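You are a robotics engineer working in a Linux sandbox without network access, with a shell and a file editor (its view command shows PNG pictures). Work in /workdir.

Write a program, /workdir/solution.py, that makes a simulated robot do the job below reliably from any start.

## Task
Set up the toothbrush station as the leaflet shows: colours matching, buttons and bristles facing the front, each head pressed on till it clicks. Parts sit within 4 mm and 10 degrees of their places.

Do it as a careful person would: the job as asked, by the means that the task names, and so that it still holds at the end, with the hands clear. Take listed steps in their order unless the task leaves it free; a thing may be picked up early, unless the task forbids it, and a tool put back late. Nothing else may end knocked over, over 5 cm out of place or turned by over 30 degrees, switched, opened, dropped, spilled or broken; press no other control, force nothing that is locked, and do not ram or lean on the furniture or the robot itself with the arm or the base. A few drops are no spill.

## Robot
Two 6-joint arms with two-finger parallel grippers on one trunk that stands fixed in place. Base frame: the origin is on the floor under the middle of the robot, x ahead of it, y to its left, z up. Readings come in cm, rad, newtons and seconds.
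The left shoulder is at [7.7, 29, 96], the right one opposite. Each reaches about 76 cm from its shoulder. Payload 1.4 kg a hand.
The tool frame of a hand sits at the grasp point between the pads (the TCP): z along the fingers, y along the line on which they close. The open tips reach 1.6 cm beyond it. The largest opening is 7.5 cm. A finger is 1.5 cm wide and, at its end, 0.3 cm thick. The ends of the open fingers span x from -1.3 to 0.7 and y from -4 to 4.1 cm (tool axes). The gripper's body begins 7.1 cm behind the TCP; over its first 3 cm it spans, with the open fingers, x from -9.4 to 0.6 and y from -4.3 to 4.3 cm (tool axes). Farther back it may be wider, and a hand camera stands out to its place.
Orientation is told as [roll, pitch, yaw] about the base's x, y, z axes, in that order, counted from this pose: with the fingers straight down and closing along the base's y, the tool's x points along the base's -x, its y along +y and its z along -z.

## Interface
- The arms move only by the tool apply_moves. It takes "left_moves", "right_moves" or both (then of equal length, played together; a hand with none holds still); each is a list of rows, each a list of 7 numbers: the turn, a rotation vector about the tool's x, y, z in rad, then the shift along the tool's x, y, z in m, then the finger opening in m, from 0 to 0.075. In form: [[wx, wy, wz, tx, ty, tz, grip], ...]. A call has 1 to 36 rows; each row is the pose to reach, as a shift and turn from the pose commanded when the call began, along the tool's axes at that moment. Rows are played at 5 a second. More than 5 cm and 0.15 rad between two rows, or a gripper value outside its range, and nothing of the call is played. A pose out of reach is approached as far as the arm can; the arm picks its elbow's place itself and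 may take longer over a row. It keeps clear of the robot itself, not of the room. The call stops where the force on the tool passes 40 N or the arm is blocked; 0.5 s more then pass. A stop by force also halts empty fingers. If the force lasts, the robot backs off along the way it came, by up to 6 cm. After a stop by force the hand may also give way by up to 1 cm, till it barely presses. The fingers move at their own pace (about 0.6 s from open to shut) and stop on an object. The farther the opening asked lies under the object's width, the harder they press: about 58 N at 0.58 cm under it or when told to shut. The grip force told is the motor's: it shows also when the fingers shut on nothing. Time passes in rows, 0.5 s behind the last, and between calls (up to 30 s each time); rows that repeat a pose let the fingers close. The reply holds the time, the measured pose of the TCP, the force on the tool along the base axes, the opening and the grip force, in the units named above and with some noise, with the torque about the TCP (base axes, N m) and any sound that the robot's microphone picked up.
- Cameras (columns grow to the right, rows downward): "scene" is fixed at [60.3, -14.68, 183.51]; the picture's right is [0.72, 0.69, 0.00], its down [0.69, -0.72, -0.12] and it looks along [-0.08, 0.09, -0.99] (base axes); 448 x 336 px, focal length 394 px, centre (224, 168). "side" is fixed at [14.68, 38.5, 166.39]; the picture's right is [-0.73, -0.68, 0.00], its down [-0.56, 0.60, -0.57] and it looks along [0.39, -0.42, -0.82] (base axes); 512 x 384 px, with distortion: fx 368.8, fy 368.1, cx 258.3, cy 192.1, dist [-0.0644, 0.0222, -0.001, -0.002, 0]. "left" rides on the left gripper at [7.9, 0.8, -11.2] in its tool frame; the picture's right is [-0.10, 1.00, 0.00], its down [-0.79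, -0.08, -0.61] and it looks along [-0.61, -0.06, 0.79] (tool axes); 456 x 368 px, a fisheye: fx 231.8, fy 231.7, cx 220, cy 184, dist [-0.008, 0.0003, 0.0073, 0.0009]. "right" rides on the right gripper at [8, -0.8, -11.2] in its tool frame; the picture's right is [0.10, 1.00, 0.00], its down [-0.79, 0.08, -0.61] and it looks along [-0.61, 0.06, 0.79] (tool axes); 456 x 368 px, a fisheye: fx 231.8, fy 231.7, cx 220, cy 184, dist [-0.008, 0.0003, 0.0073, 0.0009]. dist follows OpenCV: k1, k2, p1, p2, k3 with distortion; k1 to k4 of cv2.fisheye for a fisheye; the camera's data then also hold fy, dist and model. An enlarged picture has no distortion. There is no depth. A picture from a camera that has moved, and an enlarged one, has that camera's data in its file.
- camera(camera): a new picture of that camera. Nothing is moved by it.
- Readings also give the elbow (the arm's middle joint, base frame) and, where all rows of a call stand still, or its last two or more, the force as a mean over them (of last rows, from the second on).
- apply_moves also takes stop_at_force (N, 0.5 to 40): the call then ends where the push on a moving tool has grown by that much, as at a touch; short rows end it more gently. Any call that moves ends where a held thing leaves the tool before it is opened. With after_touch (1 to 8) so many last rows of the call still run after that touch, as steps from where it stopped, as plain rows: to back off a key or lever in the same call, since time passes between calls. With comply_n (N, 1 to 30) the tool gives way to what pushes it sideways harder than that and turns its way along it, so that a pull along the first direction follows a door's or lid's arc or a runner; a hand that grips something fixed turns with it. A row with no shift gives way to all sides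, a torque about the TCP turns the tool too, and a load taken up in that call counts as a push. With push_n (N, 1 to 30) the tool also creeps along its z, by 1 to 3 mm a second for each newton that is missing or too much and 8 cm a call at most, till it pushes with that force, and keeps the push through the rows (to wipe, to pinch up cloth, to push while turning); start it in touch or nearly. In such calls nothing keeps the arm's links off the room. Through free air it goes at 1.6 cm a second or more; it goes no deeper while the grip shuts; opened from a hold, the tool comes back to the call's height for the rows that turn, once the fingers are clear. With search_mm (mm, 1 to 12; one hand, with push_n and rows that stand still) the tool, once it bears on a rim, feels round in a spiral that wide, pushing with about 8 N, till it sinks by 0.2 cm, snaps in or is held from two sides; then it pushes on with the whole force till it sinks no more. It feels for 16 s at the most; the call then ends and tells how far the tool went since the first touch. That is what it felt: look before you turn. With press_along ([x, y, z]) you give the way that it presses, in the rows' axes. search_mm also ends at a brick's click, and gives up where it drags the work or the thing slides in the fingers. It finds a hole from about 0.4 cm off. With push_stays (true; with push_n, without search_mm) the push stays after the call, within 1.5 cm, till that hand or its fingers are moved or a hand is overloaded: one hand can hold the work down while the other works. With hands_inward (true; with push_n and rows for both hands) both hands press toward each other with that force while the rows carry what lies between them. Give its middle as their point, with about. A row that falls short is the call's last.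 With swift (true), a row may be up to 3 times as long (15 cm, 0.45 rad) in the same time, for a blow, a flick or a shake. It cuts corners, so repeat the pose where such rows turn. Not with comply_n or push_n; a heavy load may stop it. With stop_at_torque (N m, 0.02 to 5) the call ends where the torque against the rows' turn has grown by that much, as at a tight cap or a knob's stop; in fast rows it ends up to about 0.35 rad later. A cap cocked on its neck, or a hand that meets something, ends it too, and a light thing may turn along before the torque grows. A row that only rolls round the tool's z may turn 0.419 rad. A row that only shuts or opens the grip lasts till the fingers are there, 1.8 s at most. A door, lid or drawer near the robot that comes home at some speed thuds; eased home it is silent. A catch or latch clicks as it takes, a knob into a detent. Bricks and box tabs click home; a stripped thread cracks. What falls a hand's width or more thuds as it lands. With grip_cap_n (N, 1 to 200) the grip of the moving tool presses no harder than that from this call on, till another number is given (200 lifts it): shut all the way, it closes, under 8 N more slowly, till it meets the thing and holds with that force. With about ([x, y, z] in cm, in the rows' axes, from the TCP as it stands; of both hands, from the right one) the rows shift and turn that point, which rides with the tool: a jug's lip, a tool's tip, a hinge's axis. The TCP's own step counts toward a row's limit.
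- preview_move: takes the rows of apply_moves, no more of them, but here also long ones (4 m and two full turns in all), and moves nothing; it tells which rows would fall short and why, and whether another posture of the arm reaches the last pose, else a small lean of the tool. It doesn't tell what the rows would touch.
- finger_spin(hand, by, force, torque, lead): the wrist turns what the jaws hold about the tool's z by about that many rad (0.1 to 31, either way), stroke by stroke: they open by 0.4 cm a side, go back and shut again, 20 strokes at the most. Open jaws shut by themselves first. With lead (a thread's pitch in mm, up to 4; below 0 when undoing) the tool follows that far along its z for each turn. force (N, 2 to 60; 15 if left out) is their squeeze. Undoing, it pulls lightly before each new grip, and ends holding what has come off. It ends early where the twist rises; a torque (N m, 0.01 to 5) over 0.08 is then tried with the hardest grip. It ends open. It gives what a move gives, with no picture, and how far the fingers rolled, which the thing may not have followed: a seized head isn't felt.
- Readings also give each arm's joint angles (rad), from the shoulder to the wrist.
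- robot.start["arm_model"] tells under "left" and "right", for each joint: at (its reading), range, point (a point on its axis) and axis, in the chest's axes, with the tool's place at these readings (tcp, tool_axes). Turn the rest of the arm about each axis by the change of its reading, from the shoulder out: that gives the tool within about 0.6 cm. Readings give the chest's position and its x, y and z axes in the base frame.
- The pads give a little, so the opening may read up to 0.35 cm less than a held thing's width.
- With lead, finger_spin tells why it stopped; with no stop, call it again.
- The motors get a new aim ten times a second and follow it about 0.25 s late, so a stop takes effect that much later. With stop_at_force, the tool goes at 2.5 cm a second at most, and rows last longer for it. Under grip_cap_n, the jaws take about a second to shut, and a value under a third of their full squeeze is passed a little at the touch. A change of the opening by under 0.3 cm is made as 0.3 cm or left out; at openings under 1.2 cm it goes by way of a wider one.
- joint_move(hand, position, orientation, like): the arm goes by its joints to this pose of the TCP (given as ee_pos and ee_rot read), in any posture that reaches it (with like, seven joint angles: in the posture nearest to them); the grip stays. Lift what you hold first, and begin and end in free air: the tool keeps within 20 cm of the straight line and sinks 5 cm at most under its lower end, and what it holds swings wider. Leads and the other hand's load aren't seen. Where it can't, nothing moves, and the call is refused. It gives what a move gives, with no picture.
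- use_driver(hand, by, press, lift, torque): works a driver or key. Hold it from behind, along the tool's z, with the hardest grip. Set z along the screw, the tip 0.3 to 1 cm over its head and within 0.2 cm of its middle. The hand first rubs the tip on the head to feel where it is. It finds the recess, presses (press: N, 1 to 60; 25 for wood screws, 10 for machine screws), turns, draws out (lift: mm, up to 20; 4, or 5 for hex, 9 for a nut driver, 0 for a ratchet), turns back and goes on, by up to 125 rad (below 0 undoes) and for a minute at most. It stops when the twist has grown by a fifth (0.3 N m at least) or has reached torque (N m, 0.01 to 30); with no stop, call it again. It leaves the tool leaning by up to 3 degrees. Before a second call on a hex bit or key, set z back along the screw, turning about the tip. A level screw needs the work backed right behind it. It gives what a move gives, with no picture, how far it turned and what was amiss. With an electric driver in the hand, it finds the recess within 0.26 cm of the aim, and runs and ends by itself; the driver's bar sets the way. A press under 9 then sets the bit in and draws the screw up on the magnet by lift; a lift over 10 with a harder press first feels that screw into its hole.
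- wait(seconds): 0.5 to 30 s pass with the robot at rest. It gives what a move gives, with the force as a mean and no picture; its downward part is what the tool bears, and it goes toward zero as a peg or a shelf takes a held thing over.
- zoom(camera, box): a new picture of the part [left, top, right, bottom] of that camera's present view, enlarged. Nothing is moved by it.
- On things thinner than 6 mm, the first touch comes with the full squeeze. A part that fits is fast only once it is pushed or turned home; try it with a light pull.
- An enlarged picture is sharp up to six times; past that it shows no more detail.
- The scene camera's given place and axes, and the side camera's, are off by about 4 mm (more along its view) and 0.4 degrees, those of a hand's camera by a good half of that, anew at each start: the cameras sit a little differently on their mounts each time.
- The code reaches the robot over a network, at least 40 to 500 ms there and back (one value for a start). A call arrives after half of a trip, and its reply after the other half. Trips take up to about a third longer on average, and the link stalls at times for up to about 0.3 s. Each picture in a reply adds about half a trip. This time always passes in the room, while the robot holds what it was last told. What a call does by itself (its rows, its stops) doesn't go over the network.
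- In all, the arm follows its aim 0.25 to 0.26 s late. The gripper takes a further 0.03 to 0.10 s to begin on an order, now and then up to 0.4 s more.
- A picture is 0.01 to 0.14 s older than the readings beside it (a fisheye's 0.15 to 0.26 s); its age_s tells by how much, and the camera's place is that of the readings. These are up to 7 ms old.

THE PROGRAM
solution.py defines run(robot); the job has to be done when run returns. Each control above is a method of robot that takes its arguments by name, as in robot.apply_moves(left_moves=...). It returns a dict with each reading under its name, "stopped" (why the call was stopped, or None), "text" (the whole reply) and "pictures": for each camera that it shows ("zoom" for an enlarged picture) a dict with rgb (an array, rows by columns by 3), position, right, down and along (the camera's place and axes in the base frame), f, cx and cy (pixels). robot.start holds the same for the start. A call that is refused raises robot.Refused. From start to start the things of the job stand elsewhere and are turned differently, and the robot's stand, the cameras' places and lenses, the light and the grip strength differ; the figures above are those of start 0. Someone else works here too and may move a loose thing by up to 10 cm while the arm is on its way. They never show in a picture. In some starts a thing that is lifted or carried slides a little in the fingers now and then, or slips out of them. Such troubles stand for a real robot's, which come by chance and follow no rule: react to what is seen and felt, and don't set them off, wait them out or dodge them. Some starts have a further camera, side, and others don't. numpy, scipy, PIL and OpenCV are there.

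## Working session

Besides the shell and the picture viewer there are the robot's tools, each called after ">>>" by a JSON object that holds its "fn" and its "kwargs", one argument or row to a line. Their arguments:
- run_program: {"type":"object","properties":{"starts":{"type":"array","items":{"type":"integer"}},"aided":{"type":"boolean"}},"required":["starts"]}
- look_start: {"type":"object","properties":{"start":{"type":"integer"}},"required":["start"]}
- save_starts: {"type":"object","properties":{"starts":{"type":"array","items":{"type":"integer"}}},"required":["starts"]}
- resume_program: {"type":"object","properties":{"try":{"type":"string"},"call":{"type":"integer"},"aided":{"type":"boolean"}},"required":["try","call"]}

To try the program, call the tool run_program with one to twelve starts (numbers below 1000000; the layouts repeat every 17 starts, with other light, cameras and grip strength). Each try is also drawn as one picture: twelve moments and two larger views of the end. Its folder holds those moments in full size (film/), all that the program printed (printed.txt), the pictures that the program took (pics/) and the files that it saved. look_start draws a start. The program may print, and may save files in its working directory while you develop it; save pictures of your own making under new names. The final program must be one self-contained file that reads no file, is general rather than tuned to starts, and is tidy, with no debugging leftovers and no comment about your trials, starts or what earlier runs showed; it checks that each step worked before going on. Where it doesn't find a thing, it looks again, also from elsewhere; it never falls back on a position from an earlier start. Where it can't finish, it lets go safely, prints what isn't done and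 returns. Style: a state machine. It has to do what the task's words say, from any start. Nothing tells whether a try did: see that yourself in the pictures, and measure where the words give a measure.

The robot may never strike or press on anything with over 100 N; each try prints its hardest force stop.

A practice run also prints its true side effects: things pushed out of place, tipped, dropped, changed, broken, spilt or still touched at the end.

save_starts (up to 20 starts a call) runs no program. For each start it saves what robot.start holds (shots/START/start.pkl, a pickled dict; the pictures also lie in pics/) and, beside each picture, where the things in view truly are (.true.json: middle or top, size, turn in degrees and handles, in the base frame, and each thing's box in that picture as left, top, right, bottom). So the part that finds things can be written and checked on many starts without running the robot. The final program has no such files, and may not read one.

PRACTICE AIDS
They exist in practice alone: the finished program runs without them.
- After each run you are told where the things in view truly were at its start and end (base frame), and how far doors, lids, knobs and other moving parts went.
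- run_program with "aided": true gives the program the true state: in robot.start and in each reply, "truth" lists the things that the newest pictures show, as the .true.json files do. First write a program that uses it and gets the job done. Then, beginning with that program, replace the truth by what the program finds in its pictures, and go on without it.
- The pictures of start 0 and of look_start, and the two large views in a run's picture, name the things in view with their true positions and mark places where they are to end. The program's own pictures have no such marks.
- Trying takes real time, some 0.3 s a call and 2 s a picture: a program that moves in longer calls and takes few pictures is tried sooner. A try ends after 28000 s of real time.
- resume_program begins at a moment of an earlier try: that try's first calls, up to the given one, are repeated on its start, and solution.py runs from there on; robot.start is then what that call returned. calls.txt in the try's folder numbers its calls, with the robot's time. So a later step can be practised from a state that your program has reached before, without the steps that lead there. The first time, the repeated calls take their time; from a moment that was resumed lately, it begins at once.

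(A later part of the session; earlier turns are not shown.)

```bash
cd /workdir && diff -ru tmp/src_038 src | grep -v '^Only'
```

```text
diff -ru tmp/src_038/p2_shapes.py src/p2_shapes.py
--- tmp/src_038/p2_shapes.py	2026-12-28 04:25:23.277210807 +0000
+++ src/p2_shapes.py	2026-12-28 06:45:00.451544592 +0000
@@ -177,6 +177,27 @@
         return norm(np.maximum(d, 0)) + np.minimum(d.max(-1), 0)
 
 
+class Plinth(Block):
+    """The station's body, with the beaker's well, in which a dropped part may come to lie."""
+
+    def __init__(self):
+        super().__init__([-4.4, -14, -STATION_HEIGHT], [4.4, 14, 0], "white")
+
+    @staticmethod
+    def from_wall(points):
+        return WELL_RADIUS - norm((points - WELLS["beaker"])[..., :2])
+
+    def hides(self, points, eye, margin):
+        mouth = points - (eye - points) * points[:, 2:] / np.maximum(eye[2] - points[:, 2:], 1e-9)
+        in_well = np.minimum(self.from_wall(points), self.from_wall(mouth)) > 0.3
+        return super().hides(points, eye, margin) & ~(in_well & (points[:, 2] > -WELL_DEPTH - 0.3))
+
+    def distance(self, points):
+        inward, z = self.from_wall(points), points[..., 2]
+        in_well = np.minimum(np.hypot(inward, np.maximum(z, 0)), z + WELL_DEPTH)
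+        return np.where(inward > 0, in_well, super().distance(points))
+
+
 class Print:
     """Edges on a surface, given by make(eye, step), which are seen from the side that it faces."""
 
@@ -201,7 +222,7 @@
 COLOURS = ("teal", "pink", "yellow")
 SOCKETS = [np.array([0.6, y, 0.0]) for y in (10.4, 5.2, 0.0)]
 WELLS = {"timer": np.array([0.6, -4.6, 0.0]), "beaker": np.array([0.6, -10.05, 0.0])}
-WELL_DEPTH = 2.0
+WELL_DEPTH, WELL_RADIUS = 2.0, 2.75
 STATION_HEIGHT, BOARD_HEIGHT, BOARD_HALF = 3.0, 1.2, (10, 39)
 SHOULDER, COLLAR_TOP, SHAFT_TIP = 13.5, 14.3, 16.3
 SEAT_HEIGHT = {"ring": SHOULDER, "head": COLLAR_TOP}
@@ -276,7 +297,7 @@
 def station_shape(colours):
     liners = [Lathe([(0, 0, c), (0, 1.8, c), (0.1, 1.8, c), (0.1, 0, None)], Pose(at), False, from_above)
               for at, c in zip(SOCKETS, colours)]
-    return [Block([-4.4, -14, -STATION_HEIGHT], [4.4, 14, 0], "white")] + liners
+    return [Plinth()] + liners
 
 
 def board_shape():
diff -ru tmp/src_038/p3_picture.py src/p3_picture.py
--- tmp/src_038/p3_picture.py	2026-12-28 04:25:23.277300677 +0000
+++ src/p3_picture.py	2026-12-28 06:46:56.531104501 +0000
@@ -97,6 +97,19 @@
         x, y = np.moveaxis(np.int32(np.clip(pixels + 0.5, 0, self.size - 1)), -1, 0)
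         return self.edge_distances[facing, y, x]
 
+    def flank_fit(self, body, middles, mask):
+        """For poses of a slim, pale part's middle: how much of it lies between two edges, and how much
+        of it the mask lets show."""
+        stem, way = body.shape[0], middles.p - self.eye.p
+        z = stem.z[-1] * spaced(stem.z[-1], 0.5)
+        axis, aside = middles.out(along(z, EZ) - body.middle), cross(middles.axis, unit(way))
+        left, right = (self.project(axis + along(side * stem.radius_at(z), unit(aside)[:, None])) for side in (-1, 1))
+        near = ramp(np.array([self.edge_distance(flank, right - left) for flank in (left, right)]),
+                    0.3 * self.f / norm(way)[:, None], 0)
+        shown = self.sample(mask, (left + right) / 2) * self.shows(axis) * norm(aside)[:, None]
+        fit = (near.min(0) + near.mean(0)) / 2 * self.sample(self.match("cream"), (left + right) / 2)
+        return (fit * shown).mean(1), shown.mean(1)
+
     def match(self, colour):
         if colour not in self.maps:
             if colour in HUES:
diff -ru tmp/src_038/p6_plan.py src/p6_plan.py
--- tmp/src_038/p6_plan.py	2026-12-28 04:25:23.277331415 +0000
+++ src/p6_plan.py	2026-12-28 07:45:46.586895363 +0000
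@@ -15,7 +15,7 @@
 PITCHES = np.arange(-150, 151, 5)
 YAWS = np.arange(-180, 180, 10)
 BACK_OFF = 4.5
-SPARE = 1.2
+SPARE, SCANT = 1.2, 0.4  # how much wider than a part the fingers open, as a rule and in a tight place
 LIFT = 3.2
 DEAD_END = 20.0
 
@@ -53,6 +53,7 @@
             for live in batches(np.flatnonzero(np.isfinite(self.cost)), 1000):
                 points = self.hands[live].out(balls[:, :3] - back * EZ)
                 self.cost[live[(shape_distance(body, points) - balls[:, 3]).min(1) < -0.03]] = np.inf
+        self.upright = np.where((abs(pitch) < 60) & (height > 1.8), self.cost, np.inf)
 
 
 class Planner:
@@ -187,10 +188,10 @@
 
     # ---- grasps
 
-    def stance_cost(self, arm, body, hands, lift=LIFT):
+    def stance_cost(self, arm, body, hands, lift=LIFT, spare=SPARE):
         """What it costs to take or leave a part with the hand at each of these poses: to go between there
         and above it with the part, to go between there and behind it without, and to shut there."""
-        stations = [(0, 0, SPARE), (lift, 0, 0), (0, BACK_OFF, SPARE), (0, BACK_OFF / 3, SPARE), (lift / 2, 0, 0)]
+        stations = [(0, 0, spare), (lift, 0, 0), (0, BACK_OFF, spare), (0, BACK_OFF / 3, spare), (lift / 2, 0, 0)]
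         cost = 3 * hands.R[:, 2, 1] ** 2 + np.where(hands.axis[:, 2] > 0.2, np.inf, 0)
         cost[(arm.leeway(arm.solve(hands)) < -0.1) | (abs(hands.R[:, 2, 1]) > 0.6)] = np.inf
         postures = np.zeros((len(stations), len(cost), 6))
@@ -200,10 +201,10 @@
             leeway = arm.leeway(postures[k, live])
             cost[live] += np.where(leeway > 0.04, 0.3 * ramp(leeway, 0.5, 0) ** 2, np.inf)
             cost[live] += ramp(postures[k, live, ELBOW], 0.75, STRETCHED) ** 2
-        for k, (_, _, spare) in enumerate(stations):
+        for k, (_, _, wider) in enumerate(stations):
             for live in batches(np.flatnonzero(np.isfinite(cost)), 1000):
-                room = self.room(arm, postures[k, live], WIDTH[body.kind] + spare, [body.name])
-                cost[live] += np.where(room > 0.25, ramp(room, 1.1, 0) ** 2, np.inf)
+                room = self.room(arm, postures[k, live], WIDTH[body.kind] + wider, [body.name])
+                cost[live] += np.where(room > (0.25 if spare == SPARE else 0), ramp(room, 1.1, 0) ** 2, np.inf)
         for live in batches(np.flatnonzero(np.isfinite(cost)), 1000):
             cost[live[self.room(arm, postures[0, live], WIDTH[body.kind], [body.name]) < -0.15]] = np.inf
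         for posture in self.obstructed[arm.side]:
@@ -213,19 +214,21 @@
     def opening(self, arm, body, hand):
         """How far to open the fingers to take a part: generously, if there is room."""
         postures = arm.joints_for(hand.shifted(along([0, -1.5, -3], hand.axis)))
-        openings = np.minimum(WIDTH[body.kind] + SPARE + np.array([1.0, 0.5, 0]), OPEN)
-        return max(openings, key=lambda opening: min(self.room(arm, postures, opening, [body.name]).min(), 0.5))
+        spares = np.array([SPARE + 1.0, SPARE + 0.5, SPARE, (SPARE + SCANT) / 2, SCANT])
+        openings = np.minimum(WIDTH[body.kind] + spares, OPEN)
+        rooms = [self.room(arm, postures, opening, [body.name]).min() for opening in openings]
+        return openings[np.argmax(np.minimum(rooms, np.where(spares < SPARE, 0.1, 0.5)))]
 
     def ways_to_hold(self, body, arm):
         if (body.kind, arm.side) not in self.grasps:
             self.grasps[body.kind, arm.side] = Grasps(body, arm)
         return self.grasps[body.kind, arm.side]
 
-    def grasp_costs(self, arm, body, pose, lift=LIFT):
+    def grasp_costs(self, arm, body, pose, lift=LIFT, spare=SPARE):
         """The cost of each way to hold a part at this pose, by hold and by yaw."""
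         grasps = self.ways_to_hold(body, arm)
         cost, live = grasps.cost / 2, np.flatnonzero(np.isfinite(grasps.cost))
-        cost[live] += self.stance_cost(arm, body, pose @ grasps.hands[live], lift)
+        cost[live] += self.stance_cost(arm, body, pose @ grasps.hands[live], lift, spare)
         return cost.reshape(-1, len(YAWS))
 
     def goal_costs(self, body, goal, turn_cost, lift):
@@ -299,21 +302,24 @@
 
     def best_stage(self, body, stages, costs, leave):
         """The cost and the index of the stage that is best, given the move from there to the goal.
-        Where no stage has such a move, chance has a say, so that the next try begins differently."""
-        live = np.flatnonzero(np.isfinite(costs))
+        Where no stage has such a move, a stage from which the part can be stood up is next best.
+        Else chance has a say, so that the next try begins differently."""
+        arms, live = self.world.arms.values(), np.flatnonzero(np.isfinite(costs))
         if not len(live):
             return np.inf, 0
-        onward = [self.staging_costs(arm, body, stages[live], at_goal)[0]
-                  for arm, at_goal in zip(self.world.arms.values(), leave)]
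+        onward = [self.staging_costs(arm, body, stages[live], at_goal)[0] for arm, at_goal in zip(arms, leave)]
+        if body.kind == "head" and np.isinf(onward).all():
+            onward = [DEAD_END / 2 + self.staging_costs(arm, body, stages[live], self.ways_to_hold(body, arm).upright)[0]
+                      for arm in arms]
         costs = costs[live] + np.min(onward + [DEAD_END + self.rng.uniform(0, 1.5, len(live))], 0)
         return costs.min(), live[costs.argmin()]
 
-    def transfer(self, body, leave, spots, aside=False):
+    def transfer(self, body, leave, spots, aside=False, spare=SPARE):
         """The next move that brings a part toward a goal with the costs leave: an arm, the hand's
         pose in the part's axes, and where to put it down on the way (None: at the goal, unless
         it is to go aside). None if there is no such move."""
         arms = list(self.world.arms.values())
-        take = [self.grasp_costs(arm, body, self.world.pose(body.name)) for arm in arms]
+        take = [self.grasp_costs(arm, body, self.world.pose(body.name), spare=spare) for arm in arms]
         options = [(np.inf if aside else (a + b).min(), arm, (a + b).argmin(), None)
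                    for arm, a, b in zip(arms, take, leave)]
         if aside or (min(option[0] for option in options) > 2.5 and np.min(leave) < np.inf):
diff -ru tmp/src_038/p8_scout.py src/p8_scout.py
--- tmp/src_038/p8_scout.py	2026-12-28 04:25:23.277360139 +0000
+++ src/p8_scout.py	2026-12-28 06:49:10.381065447 +0000
@@ -6,6 +6,7 @@
 ROUND = [((0, 8), (0.6, -0.3, -0.7)), ((0, 24), (0.3, 0.1, -0.9)), ((0, 16), (0.4, -0.7, -0.6)),
          ((-12, 22), (0.2, -0.3, -0.9)), ((6, 24), (0.8, 0.2, -0.6))]
 OUTSKIRTS = [((10, 6), (0.3, -0.6, -0.8)), ((-12, 46), (0.1, 0.5, -0.9)), ((10, 46), (0.5, 0.4, -0.8))]
+CLOSE_WAYS = [(0.25, 0, -1), (0.4, 0.55, -0.8), (0.4, -0.55, -0.8)]
 HEADROOM = 12.0
 VOXEL = 0.6
 
@@ -202,31 +203,46 @@
         rarity = {"ring": (0, 0.22, 0.22), "handle": (0, 0, 0.1)}.get(body.kind, (0, 0, 0.04))
         best = int(np.argmax(np.subtract([score for score, _ in fits], rarity)))
         score, pose = fits[best]
-        if score < 0.18:
-            return
-        pose, bearing = self.right_way_up(body, pose @ Pose(-body.middle)), heading(pose.axis)
-        cov = spread(0.3, 0) + spread(0, [(3, 3, 8)[best], 3, 3], yawed(bearing + 90))
+        if score >= 0.18:
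+            self.suppose(body, pose, (3, 3, 8)[best])
+
+    def suppose(self, body, middle, tilt_doubt):
+        """Puts a part at a guessed pose of its middle."""
+        pose = self.right_way_up(body, middle @ Pose(-body.middle))
+        cov = spread(0.3, 0) + spread(0, [tilt_doubt, 3, 3], yawed(heading(middle.axis) + 90))
         cov += spread(0, [0, 0, 60 * (body.kind in FACED)], pose.R)
         body.sure = False
-        world.put(body, "table", world.pose("table").inverse() @ pose, cov)
+        self.world.put(body, "table", self.world.pose("table").inverse() @ pose, cov)
+
+    @staticmethod
+    def probes(body):
+        """Points within a part where it has its colour, and points just outside it, from its middle."""
+        inner, outer = (np.vstack(points) for points in
+                        zip(*[part.probes(body.colour) for part in body.shape if isinstance(part, Lathe)]))
+        return inner - body.middle, outer[shape_distance(body, outer) > 0.5] - body.middle
 
-    def fit_lump(self, body, judge, seeds, tilt):
+    def fit_lump(self, body, likeness, seeds, tilt):
         """The pose of a part's middle, near one of the seeds and at this tilt (None: at any), in
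         which its colour best fills it and ends with it. Returns the score and that pose."""
-        inner, outer = (np.vstack(points) - body.middle for points in
-                        zip(*[part.probes(body.colour) for part in body.shape if isinstance(part, Lathe)]))
-        outer = outer[shape_distance(body, outer + body.middle) > 0.5]
+        def judge(poses):
+            inside = poses.out(inner)
+            return (likeness(inside).mean(1) + 0.8 * (likeness(poses.out(outer), lack=True).mean(1) - 1)
+                    - 0.2 * ramp(inside[..., 2].min(1) - self.level(), 5.5, 7))
+        inner, outer = self.probes(body)
         angles = self.rng.uniform(0, (360, 180, 360), seeds.shape)
         angles[:, 1] = angles[:, 1] if tilt is None else tilt
         offsets = turned(self.attitude(angles), inner[self.rng.integers(len(inner), size=len(seeds))])
-        state = np.c_[seeds - offsets, angles]
+        return self.best_pose(body, judge, np.c_[seeds - offsets, angles], tilt is None)
+
+    def best_pose(self, body, judge, state, leaning):
+        """Improves guesses (place of the middle, angles of attitude) by a judge's score, less what speaks
+        against them. The tilt changes only if the part is leaning. Returns the best score and its pose."""
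+        inner, outer = self.probes(body)
         for count, shift in ((150, 0.6), (80, 0.4), (40, 0.25), (20, 0.15), (1, 0)):
             poses = Pose(state[:, :3], self.attitude(state[:, 3:]))
-            inside = poses.out(inner)
-            score = judge(inside).mean(1) + 0.8 * (judge(poses.out(outer), lack=True).mean(1) - 1)
-            score -= 0.2 * ramp(inside[..., 2].min(1) - self.level(), 5.5, 7) + self.on_liner(poses.p)
-            score -= (self.planner.room_gaps(inside[:, ::3], 0, ["board"]) < -0.3).mean(1)
-            if tilt is None:
+            score = judge(poses) - self.on_liner(poses.p)
+            score -= (self.planner.room_gaps(poses.out(inner[::3]), 0, ["board"]) < -0.3).mean(1)
+            if leaning:
                 upper = outer[::2, 2] * poses.axis[:, 2:] > 0
                 support = np.where(upper, self.planner.room_gaps(poses.out(outer[::2]), 0), FAR).min(1)
                 score -= 0.15 * ramp(support, 0.5, 2)
@@ -234,11 +250,39 @@
                 score -= (norm(poses.p - mirage.p) < 2) * np.where(abs(poses.axis @ mirage.axis) > 0.93, 0.3, 0.06)
             best = np.argsort(-score)[:count]
             state = np.repeat(state[best], 12, 0)
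-            steps = self.rng.normal(size=state.shape) * shift * (1, 1, 1, 12, 12 * (tilt is None), 40)
+            steps = self.rng.normal(size=state.shape) * shift * (1, 1, 1, 12, 12 * leaning, 40)
             steps[::12] = 0
             state += steps
         return score.max(), poses[best[0]]
 
+    def close_ups(self, jitter):
+        """Close pictures of the station's top, each with a mask of the pixels that nothing covers."""
+        for y, way in itertools.product((-7, 7), CLOSE_WAYS):
+            target, way = self.world.pose("station").out([0, y, 0]), unit(way + self.rng.normal(size=3) * jitter)
+            arm = self.arms_by(target + 30 * square_to(-way, EZ))[0]
+            self.park(self.planner.other(arm))
+            if self.view(arm, star(target, 3), 22, lambda ways: 3 * norm(ways - way), list(self.world.bodies),
+                         self.level() + HEADROOM):
+                picture = self.look(arm, star(target, 9))
+                self.sight_station(arm, picture)
+                yield picture, self.uncovered(picture, self.arms.values(), ["station", "board"],
+                                              target[2] + 0.7 - self.level())
+
+    def comb(self, body, close_ups):
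+        """Puts a pale part where these pictures show its outline best on the pale station, as a guess."""
+        def judge(poses):
+            fit, shown = np.sum([picture.flank_fit(body, poses, mask) for picture, mask in close_ups], 0)
+            return fit / (shown + 0.5)
+        radius, fits = WIDTH[body.kind] / 2, []
+        for heights, tilts in (((radius, radius), (90, 96)), ((-0.5, 1), (60, 125)), ((1.7, 3.7), (0, 0))):
+            state = self.rng.uniform(*np.transpose([(-5, 5), (-15, 15), heights, (0, 360), tilts, (0, 360)]), (30000, 6))
+            state[:, :3] = self.world.pose("station").out(state[:, :3])
+            fits.append(self.best_pose(body, judge, state, tilts[0] > 0))
+        score, pose = max(fits, key=lambda fit: fit[0])
+        if score > 0.35:
+            self.suppose(body, pose, 5)
+        return score
+
     def on_liner(self, points):
         """Which points lie on a socket's liner, which has the colour of a handle and a ring."""
         apart = self.world.pose("station").into(points)[..., None, :] - np.array(SOCKETS)
diff -ru tmp/src_038/pa_task.py src/pa_task.py
--- tmp/src_038/pa_task.py	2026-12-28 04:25:23.277419710 +0000
+++ src/pa_task.py	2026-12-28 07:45:46.586209052 +0000
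@@ -192,7 +192,10 @@
                 self.go_about(job.last_seen, 0.03 * job.searches)
             else:
                 self.go_round(ROUND + OUTSKIRTS, 0.01 * job.searches)
-        self.spot(job.part, on_fixtures=job.searches > 4 and phase > 1)
+        if phase == 3 and job.part.colour == "pale":
+            self.comb(job.part, list(self.close_ups(0.02 * job.searches)))
+        if job.name not in world.bodies:
+            self.spot(job.part, on_fixtures=job.searches > 4 and phase > 1)
         return State.CHOOSE
 
     def dismiss(self, job):
@@ -226,11 +229,12 @@
 
     def first_move(self, jobs):
         """The first of these jobs that has a move, and that move. If none has, the arm on a part's
-        side may venture ever farther that way."""
+        side may venture ever farther that way. A part that has long had none may be taken in a tight place."""
         for venture, job in itertools.product(VENTURES, jobs):
             arm = self.arms_by(self.world.middle(job.name))[0]
             arm.venture = venture
-            move = self.planner.transfer(job.part, self.goal_costs(job), self.free_spots())
+            move = self.planner.transfer(job.part, self.goal_costs(job), self.free_spots(),
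+                                         spare=SCANT if job.snags > 3 else SPARE)
             if move:
                 return job, move
             arm.venture = 0
```

```bash
cd /workdir && cat src/p6_plan.py
```

```text
# ------------------------------------------------------------------ planning

ROBOT_BODY = (Block([-60, -50, 0], [17, 50, 93]), Block([-60, -10, 0], [7, 10, 200]))
FAR = 3.0
RIM = 5.5  # how far the table goes on beyond the sides that the arms keep within

# For each kind of part: the heights on its axis where it may be held, the best of them, and how
# far beyond the TCP its axis then lies.
HOLDS = {"handle": ((1.3, 2.8, 4.3, 5.4, 6.5, 7.5, 8.7, 9.9, 11.3), 7.0, 0.3),
         "ring": ((0.5,), 0.5, 1.0),
         "head": ((0.8, 1.5, 2.0, 2.4, 3.1, 3.8), 2.2, 0.6),
         "timer": ((1.0, 2.5, 4.3, 6.0, 7.4), 6.5, 0.2),
         "beaker": ((1.6, 3.0, 4.4, 5.8, 7.0), 5.8, 0.0)}
PITCHES = np.arange(-150, 151, 5)
YAWS = np.arange(-180, 180, 10)
BACK_OFF = 4.5
SPARE, SCANT = 1.2, 0.4  # how much wider than a part the fingers open, as a rule and in a tight place
LIFT = 3.2
DEAD_END = 20.0


def shape_distance(body, points):
    return np.min([part.distance(points) for part in body.solids], 0)


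class Grasps:
    """The ways to hold a part: poses of the hand in the part's axes, by hold and by yaw."""

    def __init__(self, body, arm):
        (heights, best, depth), width = HOLDS[body.kind], WIDTH[body.kind]
        style, height, pitch, yaw = combinations(range(3), heights, PITCHES, YAWS)
        R, cos, sin = aim(pitch, yaw), np.cos(np.radians(pitch)), np.sin(np.radians(pitch))
        # Style 0 holds it deep in the pads. The others use the very tips, which then stay clear
        # of what it rests on: 1 if it lies, 2 if it is a ring that stands.
        overlap = width / 2 - 0.32
        depth = np.choose(style, [depth, 1.6 + (np.maximum(0.9 * cos, -0.7 * cos) - overlap)
                                  / np.maximum(abs(sin), 0.1), 1.25])
        if body.kind == "ring":
            height = np.where(style == 2, 0.18, -0.1) + (1.6 - depth) * abs(cos) + np.maximum(0.7 * sin, -0.9 * sin)
            height = np.where(style == 1, best, height)
        self.hands = Pose(along(height, EZ) - along(depth, R[..., 2]), R)
        fits = np.choose(style, [True, (abs(sin) > 0.7) & (width < 3), (cos > 0.4) & (body.kind == "ring")])
        cost = (0.15 * (height - best)) ** 2 + 0.1 * (pitch < 0) + 0.4 * (style > 0)
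        if body.kind == "head":
            cost += ramp(abs(pitch), 15, 70) + 1.5 * (abs(height - 2) > 1) + 0.8 * ramp(abs(yaw), 15, 75)
        else:
            cost += ramp(abs(pitch), 55, 150) + 2.0 * (body.kind == "handle") * (abs(height - best) > 3.5)
        self.cost = np.where(fits, cost, np.inf)
        shut, wide = arm.gripper_balls(width), arm.gripper_balls(width + SPARE)
        shut[FINGERS.stop:, 3] += 0.6
        for balls, back in ((shut, 0), (wide, 1), (wide, 2)):
            for live in batches(np.flatnonzero(np.isfinite(self.cost)), 1000):
                points = self.hands[live].out(balls[:, :3] - back * EZ)
                self.cost[live[(shape_distance(body, points) - balls[:, 3]).min(1) < -0.03]] = np.inf
        self.upright = np.where((abs(pitch) < 60) & (height > 1.8), self.cost, np.inf)


class Planner:
    """Finds postures and paths that keep the arms clear of everything known."""

    def __init__(self, world):
        self.world, self.grasps = world, {}
        self.rng = np.random.default_rng(0)
        self.sides = [arm.points[0, 1] + 9 * arm.sign for arm in (world.arms["right"], world.arms["left"])]
        self.obstructed = {side: [] for side in world.arms}

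    def widen(self, points):
        """Notes that there is no wall as far to the sides as these points."""
        self.sides = [min(self.sides[0], points[:, 1].min()), max(self.sides[1], points[:, 1].max())]

    def other(self, arm):
        return self.world.arms["right" if arm.side == "left" else "left"]

    def load(self, arm):
        return next((b for b in self.world.bodies.values() if b.parent == arm.side), None)

    def room_gaps(self, centres, radii, skip=(), beyond=RIM):
        """How far each ball is from the table, the things on it and walls this far beyond the sides, up to FAR."""
        world = self.world
        gaps = np.minimum(centres[..., 1] - self.sides[0], self.sides[1] - centres[..., 1]) + beyond
        gaps = np.minimum(gaps, centres[..., 2] - world.pose("table").p[2])
        gaps, radii = np.minimum(gaps - radii, FAR), np.broadcast_to(radii, gaps.shape)
        for body in world.bodies.values():
            if body.name in skip or world.carried(body.name) or not body.solids:
                continue
            pose = world.pose(body.name)
            low, high = (corner + FAR * k for corner, k in zip(body.bounds(pose), (-1, 1)))
            close = np.nonzero((centres[..., 2] - radii < high[2]) & (centres[..., 1] - radii < high[1])
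                               & (centres[..., 1] + radii > low[1]) & (centres[..., 0] + radii > low[0]))
            points, sizes, found = pose.into(centres[close]), radii[close], gaps[close]
            for part in body.solids if len(points) else ():
                near = np.flatnonzero(norm(points - part.centre) < part.size + sizes + found)
                found[near] = np.minimum(found[near], part.distance(points[near]) - sizes[near])
            gaps[close] = found
        return gaps

    def room(self, arm, q, opening, skip=(), passing=False):
        """For each posture: the room that the arm has, as a share of what it should have.
        On the way it should have more, and its load and the other arm count as well."""
        hands, joints = arm.frames(q)
        balls, (links, link_radii) = arm.gripper_balls(opening), arm.link_balls(joints)
        if passing and self.load(arm):
            skin = self.load(arm).local.out(self.load(arm).skin)
            balls = np.vstack([np.c_[skin, np.zeros(len(skin))], balls])
        centres = np.concatenate([links[:, 7:], hands.out(balls[:, :3])], 1)
        radii = np.r_[link_radii[7:], balls[:, 3]]
        wish = np.interp(radii, (0.15, 1.0, 4.0), (1.5, 1.8, 2.8) if passing else (0.5, 1.2, 2.5))
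        gaps = self.room_gaps(centres, radii, skip, arm.venture)
        for block in ROBOT_BODY:
            gaps = np.minimum(gaps, block.distance(centres) - radii)
        ends = np.stack([centres[:, -1], hands.p], 1)
        room = np.minimum((gaps / wish).min(1), norm(ends[:, :, None] - links[:, None, :13]).min((1, 2)) - 7)
        if passing:
            theirs, their_radii = self.other(arm).balls()
            mine, bulky = (radii > 1.3) | (radii < 0.2), (their_radii > 1.3) | (their_radii < 0.2)
            apart = norm(centres[:, mine, None] - theirs[bulky]) - radii[mine, None] - their_radii[bulky]
            room = np.minimum(room, apart.min((1, 2)) / 4 - 0.25)
        for posture in self.obstructed[arm.side]:
            room = np.minimum(room, norm((q - posture) * (10, 10, 10, 4, 2, 2)))
        return room

    def parking(self, arm):
        """A high posture that leaves the middle free: as far to the arm's side as there is room."""
        postures = np.tile(arm.solve(Pose([32, arm.points[0, 1], 105], aim(20))), (7, 1))
        postures[:, 0] += arm.sign * arm.axes[0, 2] * np.radians(np.linspace(30, 0, 7))
        return postures[np.argmax(np.minimum(self.room(arm, postures, OPEN), 1.05))]

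    # ---- paths

    def route(self, arm, goal, opening):
        """The corners of a clear path in joint space from where the arm is to a posture: the
        first with room to spare, else the roomiest. None if there is none."""
        ends = np.array([arm.q, goal])
        first, last = self.room(arm, ends, opening, passing=True)
        best, best_room = None, min(first, last, 0.55) - 0.08
        for corners in self.detours(arm, ends) if last >= 0 else ():
            path = between(corners, 0.03)
            tools = arm.chain(path)[0]
            way = np.r_[0, np.cumsum(norm(np.diff(tools.p, axis=0)))]
            least = np.minimum(first + 0.06 * way, last + 0.06 * (way[-1] - way)) - 0.08
            room = self.room(arm, path, opening, passing=True)
            if (room > np.minimum(least, 0.9)).all():
                return corners[1:]
            if room.min() > best_room and (room > np.minimum(least, 0.5)).all():
                best, best_room = corners[1:], room.min()
        return best

    def detours(self, arm, ends):
        """Paths between two postures: the straight one, then ones by ever wider ways round."""
        yield ends
        hands = arm.frames(ends)[0]
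        for size in (3, 5, 8, 12, 18, 25):
            rises = [size * EZ, size * (EZ - 0.6 * EX), size * (0.7 * EZ - 0.7 * hands.axis)]
            rises += list(size * (0.6 * EZ + 0.6 * self.rng.normal(size=(8, 2, 3))))
            for rise in rises:
                up, down = hands.shifted(rise)
                straight = Pose.join([line(hands[0], up, 5), line(up, down, 9), line(down, hands[1], 5)])[:-1]
                for vias in map(arm.joints_for, (up, down, hands.shifted(rise), straight)):
                    if np.any(arm.leeway(vias) > 0):
                        yield np.vstack([ends[0], vias[arm.leeway(vias) > 0], ends[1]])
        for _ in range(60):
            vias = ends + self.rng.normal(size=(2, 6)) * 0.25 - (0, 0.35, 0, 0, 0, 0)
            if arm.leeway(vias).min() > 0:
                yield np.vstack([ends[0], vias, ends[1]])

    # ---- views

    def vantages(self, arm, points, distance, cost_of_way, but, lowest):
        """Postures from which the arm's camera sees these points, the best first, with the hand
        and its camera above the height lowest. cost_of_way judges the way the camera looks."""
        target = points.mean(0)
        pitch, yaw, aside, scale = combinations(np.arange(-10, 101, 11), np.arange(-96, 97, 12),
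                                                (-0.45, 0, 0.45), (0.8, 1, 1.3, 1.7))
        R = aim(pitch, yaw)
        way = turned(R, unit(np.c_[0 * aside - 0.25, aside, 0 * aside + 0.97]))
        eyes = target - along(distance * scale, way)
        hands = Pose(eyes - R @ arm.mount.p, R)
        q = arm.joints_for(hands)
        allowed = (arm.leeway(q) > 0.08) & (np.minimum(eyes[:, 2], hands.p[:, 2]) > lowest)
        cost = np.where(allowed, cost_of_way(way) + abs(np.log(scale)) + 0.4 * abs(aside)
                        + 0.08 * norm(q - arm.q), np.inf)
        order = np.argsort(cost)[:np.isfinite(cost).sum()]
        for batch in batches(order, 60):
            for i in batch[self.room(arm, q[batch], arm.grip, passing=True) > 1]:
                if self.world.hidden(points, eyes[i], but, [self.other(arm)]).mean() < 0.25:
                    yield q[i]

    # ---- grasps

    def stance_cost(self, arm, body, hands, lift=LIFT, spare=SPARE):
        """What it costs to take or leave a part with the hand at each of these poses: to go between there
        and above it with the part, to go between there and behind it without, and to shut there."""
        stations = [(0, 0, spare), (lift, 0, 0), (0, BACK_OFF, spare), (0, BACK_OFF / 3, spare), (lift / 2, 0, 0)]
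        cost = 3 * hands.R[:, 2, 1] ** 2 + np.where(hands.axis[:, 2] > 0.2, np.inf, 0)
        cost[(arm.leeway(arm.solve(hands)) < -0.1) | (abs(hands.R[:, 2, 1]) > 0.6)] = np.inf
        postures = np.zeros((len(stations), len(cost), 6))
        for k, (rise, back, _) in enumerate(stations):
            live = np.flatnonzero(np.isfinite(cost))
            postures[k, live] = arm.joints_for(hands[live].shifted(rise * EZ - back * hands.axis[live]))
            leeway = arm.leeway(postures[k, live])
            cost[live] += np.where(leeway > 0.04, 0.3 * ramp(leeway, 0.5, 0) ** 2, np.inf)
            cost[live] += ramp(postures[k, live, ELBOW], 0.75, STRETCHED) ** 2
        for k, (_, _, wider) in enumerate(stations):
            for live in batches(np.flatnonzero(np.isfinite(cost)), 1000):
                room = self.room(arm, postures[k, live], WIDTH[body.kind] + wider, [body.name])
                cost[live] += np.where(room > (0.25 if spare == SPARE else 0), ramp(room, 1.1, 0) ** 2, np.inf)
        for live in batches(np.flatnonzero(np.isfinite(cost)), 1000):
            cost[live[self.room(arm, postures[0, live], WIDTH[body.kind], [body.name]) < -0.15]] = np.inf
        for posture in self.obstructed[arm.side]:
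            cost += ramp(norm(postures - posture).min(0), 0.7, 0.1)
        return cost

    def opening(self, arm, body, hand):
        """How far to open the fingers to take a part: generously, if there is room."""
        postures = arm.joints_for(hand.shifted(along([0, -1.5, -3], hand.axis)))
        spares = np.array([SPARE + 1.0, SPARE + 0.5, SPARE, (SPARE + SCANT) / 2, SCANT])
        openings = np.minimum(WIDTH[body.kind] + spares, OPEN)
        rooms = [self.room(arm, postures, opening, [body.name]).min() for opening in openings]
        return openings[np.argmax(np.minimum(rooms, np.where(spares < SPARE, 0.1, 0.5)))]

    def ways_to_hold(self, body, arm):
        if (body.kind, arm.side) not in self.grasps:
            self.grasps[body.kind, arm.side] = Grasps(body, arm)
        return self.grasps[body.kind, arm.side]

    def grasp_costs(self, arm, body, pose, lift=LIFT, spare=SPARE):
        """The cost of each way to hold a part at this pose, by hold and by yaw."""
        grasps = self.ways_to_hold(body, arm)
        cost, live = grasps.cost / 2, np.flatnonzero(np.isfinite(grasps.cost))
        cost[live] += self.stance_cost(arm, body, pose @ grasps.hands[live], lift, spare)
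        return cost.reshape(-1, len(YAWS))

    def goal_costs(self, body, goal, turn_cost, lift):
        """For each arm: the cost of each way to hold a part that is to be left at a goal.
        turn_cost says what it costs, by YAWS, to leave it turned there."""
        straight = [self.grasp_costs(arm, body, goal, lift) for arm in self.world.arms.values()]
        return [np.min([np.roll(costs, -yaw // 10, 1) + extra for yaw, extra in zip(YAWS, turn_cost)], 0)
                for costs in straight]

    def staging_costs(self, arm, body, stages, costs):
        """For each of some poses of a part: the cheapest way to hold it there, with its cost."""
        grasps, costs = self.ways_to_hold(body, arm), costs.flatten()
        live, balls = np.flatnonzero(np.isfinite(costs)), arm.gripper_balls(WIDTH[body.kind] + SPARE)
        hands = stages[0] @ grasps.hands[live]
        lowest = (hands.out(balls[:, :3])[..., 2] - balls[:, 3]).min(1) - stages[0].out(body.skin)[:, 2].min()
        costs[live] += np.where((hands.axis[:, 2] < -0.3) & (lowest > 0.15), 6 * hands.R[:, 2, 1] ** 2, np.inf)
        jumbled = costs + self.rng.uniform(0, 0.7, len(costs))
        best = np.argsort(jumbled)[:min(14, np.isfinite(costs).sum())]
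        found = np.full((len(stages.p), len(best) + 1), np.inf)
        if len(best):
            stage, way = combinations(range(len(stages.p)), best)
            found[:, :-1] = (costs[way] + self.stance_cost(arm, body, stages[stage] @ grasps.hands[way])).reshape(
                len(found), -1)
        return found.min(1), np.r_[best, 0][found.argmin(1)]

    @staticmethod
    def attitudes(body, grasp):
        """The ways a part may be put down from a grasp: standing, and lying under the hand."""
        side = unit(cross(EZ, grasp.R[:, 1]))
        up = -side * np.sign(side @ grasp.axis + 1e-6)
        return ([np.eye(3)] * (body.kind != "handle")
                + [np.array([EZ, cross(up, EZ), up])] * (body.kind != "ring"))

    def detour(self, body, points):
        return norm(points - self.world.middle(body.name)) + norm(points - self.world.pose("board").p)

    def flat_poses(self, body, attitude, spots, count):
        """Poses of a part in this attitude on some of these spots: on the table, or well on the board."""
        board, chance = self.world.pose("board"), np.exp(-self.detour(body, spots) / 14)
        places = self.rng.choice(spots, count, p=chance / chance.sum())
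        yaws = self.rng.uniform(0, 360, count)
        if body.kind == "handle":
            yaws[::4] = heading(board.R[:, 0])
        poses = Pose(places + self.rng.uniform(-0.7, 0.7, (count, 3)) * (1, 1, 0), yawed(yaws) @ attitude)
        poses = poses.shifted(-square_to(poses.R @ body.middle, EZ) - (body.skin @ attitude[2]).min() * EZ)
        footing = board.into(poses.out(body.skin[::5]))[..., :2]
        return poses[(abs(footing) < np.array(BOARD_HALF) - 0.6).all((1, 2)) | (places[:, 2] < board.p[2] - 0.5)]

    def leaning_poses(self, attitude, count):
        """Poses of a handle that lies with its foot on the table and its neck on the board's front edge."""
        neck, y = self.rng.uniform((8.6, 3 - BOARD_HALF[1]), (10.2, BOARD_HALF[1] - 3), (count, 2)).T
        R = turn(along(-np.arcsin(BOARD_HEIGHT / neck), EY)) @ attitude
        over_edge = along(y, EY) + (-BOARD_HALF[0], 0, WIDTH["handle"] / 2)
        return self.world.pose("board") @ Pose(over_edge - along(neck, R[..., 2]), R)

    def stages(self, body, attitude, spots):
        """Free poses for a part in this attitude, and their costs. A good one is near, and one
        from which the part cannot roll toward the table's edge."""
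        poses, firm = self.flat_poses(body, attitude, spots, 9000), KDTree(spots[:, :2])
        if body.kind == "handle":
            poses = Pose.join([poses, self.leaning_poses(attitude, 1500)])
        middles, roll = poses.out(body.middle), cross(poses.axis, EZ)
        astray = firm.query((middles + 8 * np.array([roll, -roll]))[..., :2])[0].max(0)
        costs = (0.015 * self.detour(body, middles) + 0.15 * np.maximum(astray - 1, 0)
                 + (3.0 if body.kind == "handle" else 0.5) * abs(roll @ self.world.pose("board").R[:, 0]))
        fits = firm.query(poses.p[:, :2])[0] < 6.5
        for live in batches(np.flatnonzero(fits), 1000):
            fits[live] = self.room_gaps(poses[live].out(body.skin) + EZ, 0, [body.name]).min(1) > 0.97
        best = np.flatnonzero(fits)[np.argsort((costs - 0.8 * self.rng.gumbel(size=len(costs)))[fits])[:300]]
        return poses[best], costs[best]

    def best_stage(self, body, stages, costs, leave):
        """The cost and the index of the stage that is best, given the move from there to the goal.
        Where no stage has such a move, a stage from which the part can be stood up is next best.
        Else chance has a say, so that the next try begins differently."""
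        arms, live = self.world.arms.values(), np.flatnonzero(np.isfinite(costs))
        if not len(live):
            return np.inf, 0
        onward = [self.staging_costs(arm, body, stages[live], at_goal)[0] for arm, at_goal in zip(arms, leave)]
        if body.kind == "head" and np.isinf(onward).all():
            onward = [DEAD_END / 2 + self.staging_costs(arm, body, stages[live], self.ways_to_hold(body, arm).upright)[0]
                      for arm in arms]
        costs = costs[live] + np.min(onward + [DEAD_END + self.rng.uniform(0, 1.5, len(live))], 0)
        return costs.min(), live[costs.argmin()]

    def transfer(self, body, leave, spots, aside=False, spare=SPARE):
        """The next move that brings a part toward a goal with the costs leave: an arm, the hand's
        pose in the part's axes, and where to put it down on the way (None: at the goal, unless
        it is to go aside). None if there is no such move."""
        arms = list(self.world.arms.values())
        take = [self.grasp_costs(arm, body, self.world.pose(body.name), spare=spare) for arm in arms]
        options = [(np.inf if aside else (a + b).min(), arm, (a + b).argmin(), None)
                   for arm, a, b in zip(arms, take, leave)]
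        if aside or (min(option[0] for option in options) > 2.5 and np.min(leave) < np.inf):
            for arm, costs in zip(arms, take):
                options += self.staged_options(arm, body, costs, leave, spots) if costs.min() < np.inf else []
        cost, arm, way, stage = min(options, key=lambda option: option[0])
        return (arm, self.ways_to_hold(body, arm).hands[way], stage) if cost < np.inf else None

    def staged_options(self, arm, body, take, leave, spots):
        """Moves that put a part down, standing or lying, on its way to the goal."""
        least = np.inf
        for attitude in self.attitudes(body, self.ways_to_hold(body, arm).hands[take.argmin()]) * 3:
            stages, costs = self.stages(body, attitude, spots)
            if len(costs) and least > 3.5:
                first, ways = self.staging_costs(arm, body, stages, take)
                cost, best = self.best_stage(body, stages, costs + first, leave)
                least = min(least, cost)
                yield 1.5 + cost, arm, ways[best], stages[best]

    def resting_place(self, arm, body, leave, spots):
        """A free pose in which the arm can put down the part that it holds, or None."""
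        grasp, options = body.local.inverse(), [(np.inf, None)]
        for attitude in self.attitudes(body, grasp):
            stages, costs = self.stages(body, attitude, spots)
            costs += np.min([self.stance_cost(arm, body, stages.shifted(gap * EZ) @ grasp) + 2 * DEAD_END * gap
                             for gap in (0, 0.5, 1.0, 2.0, 4.0)], 0)
            if np.isfinite(costs).any():
                cost, best = self.best_stage(body, stages, costs, leave)
                options.append((cost, stages[best]))
        return min(options, key=lambda option: option[0])[1]
```

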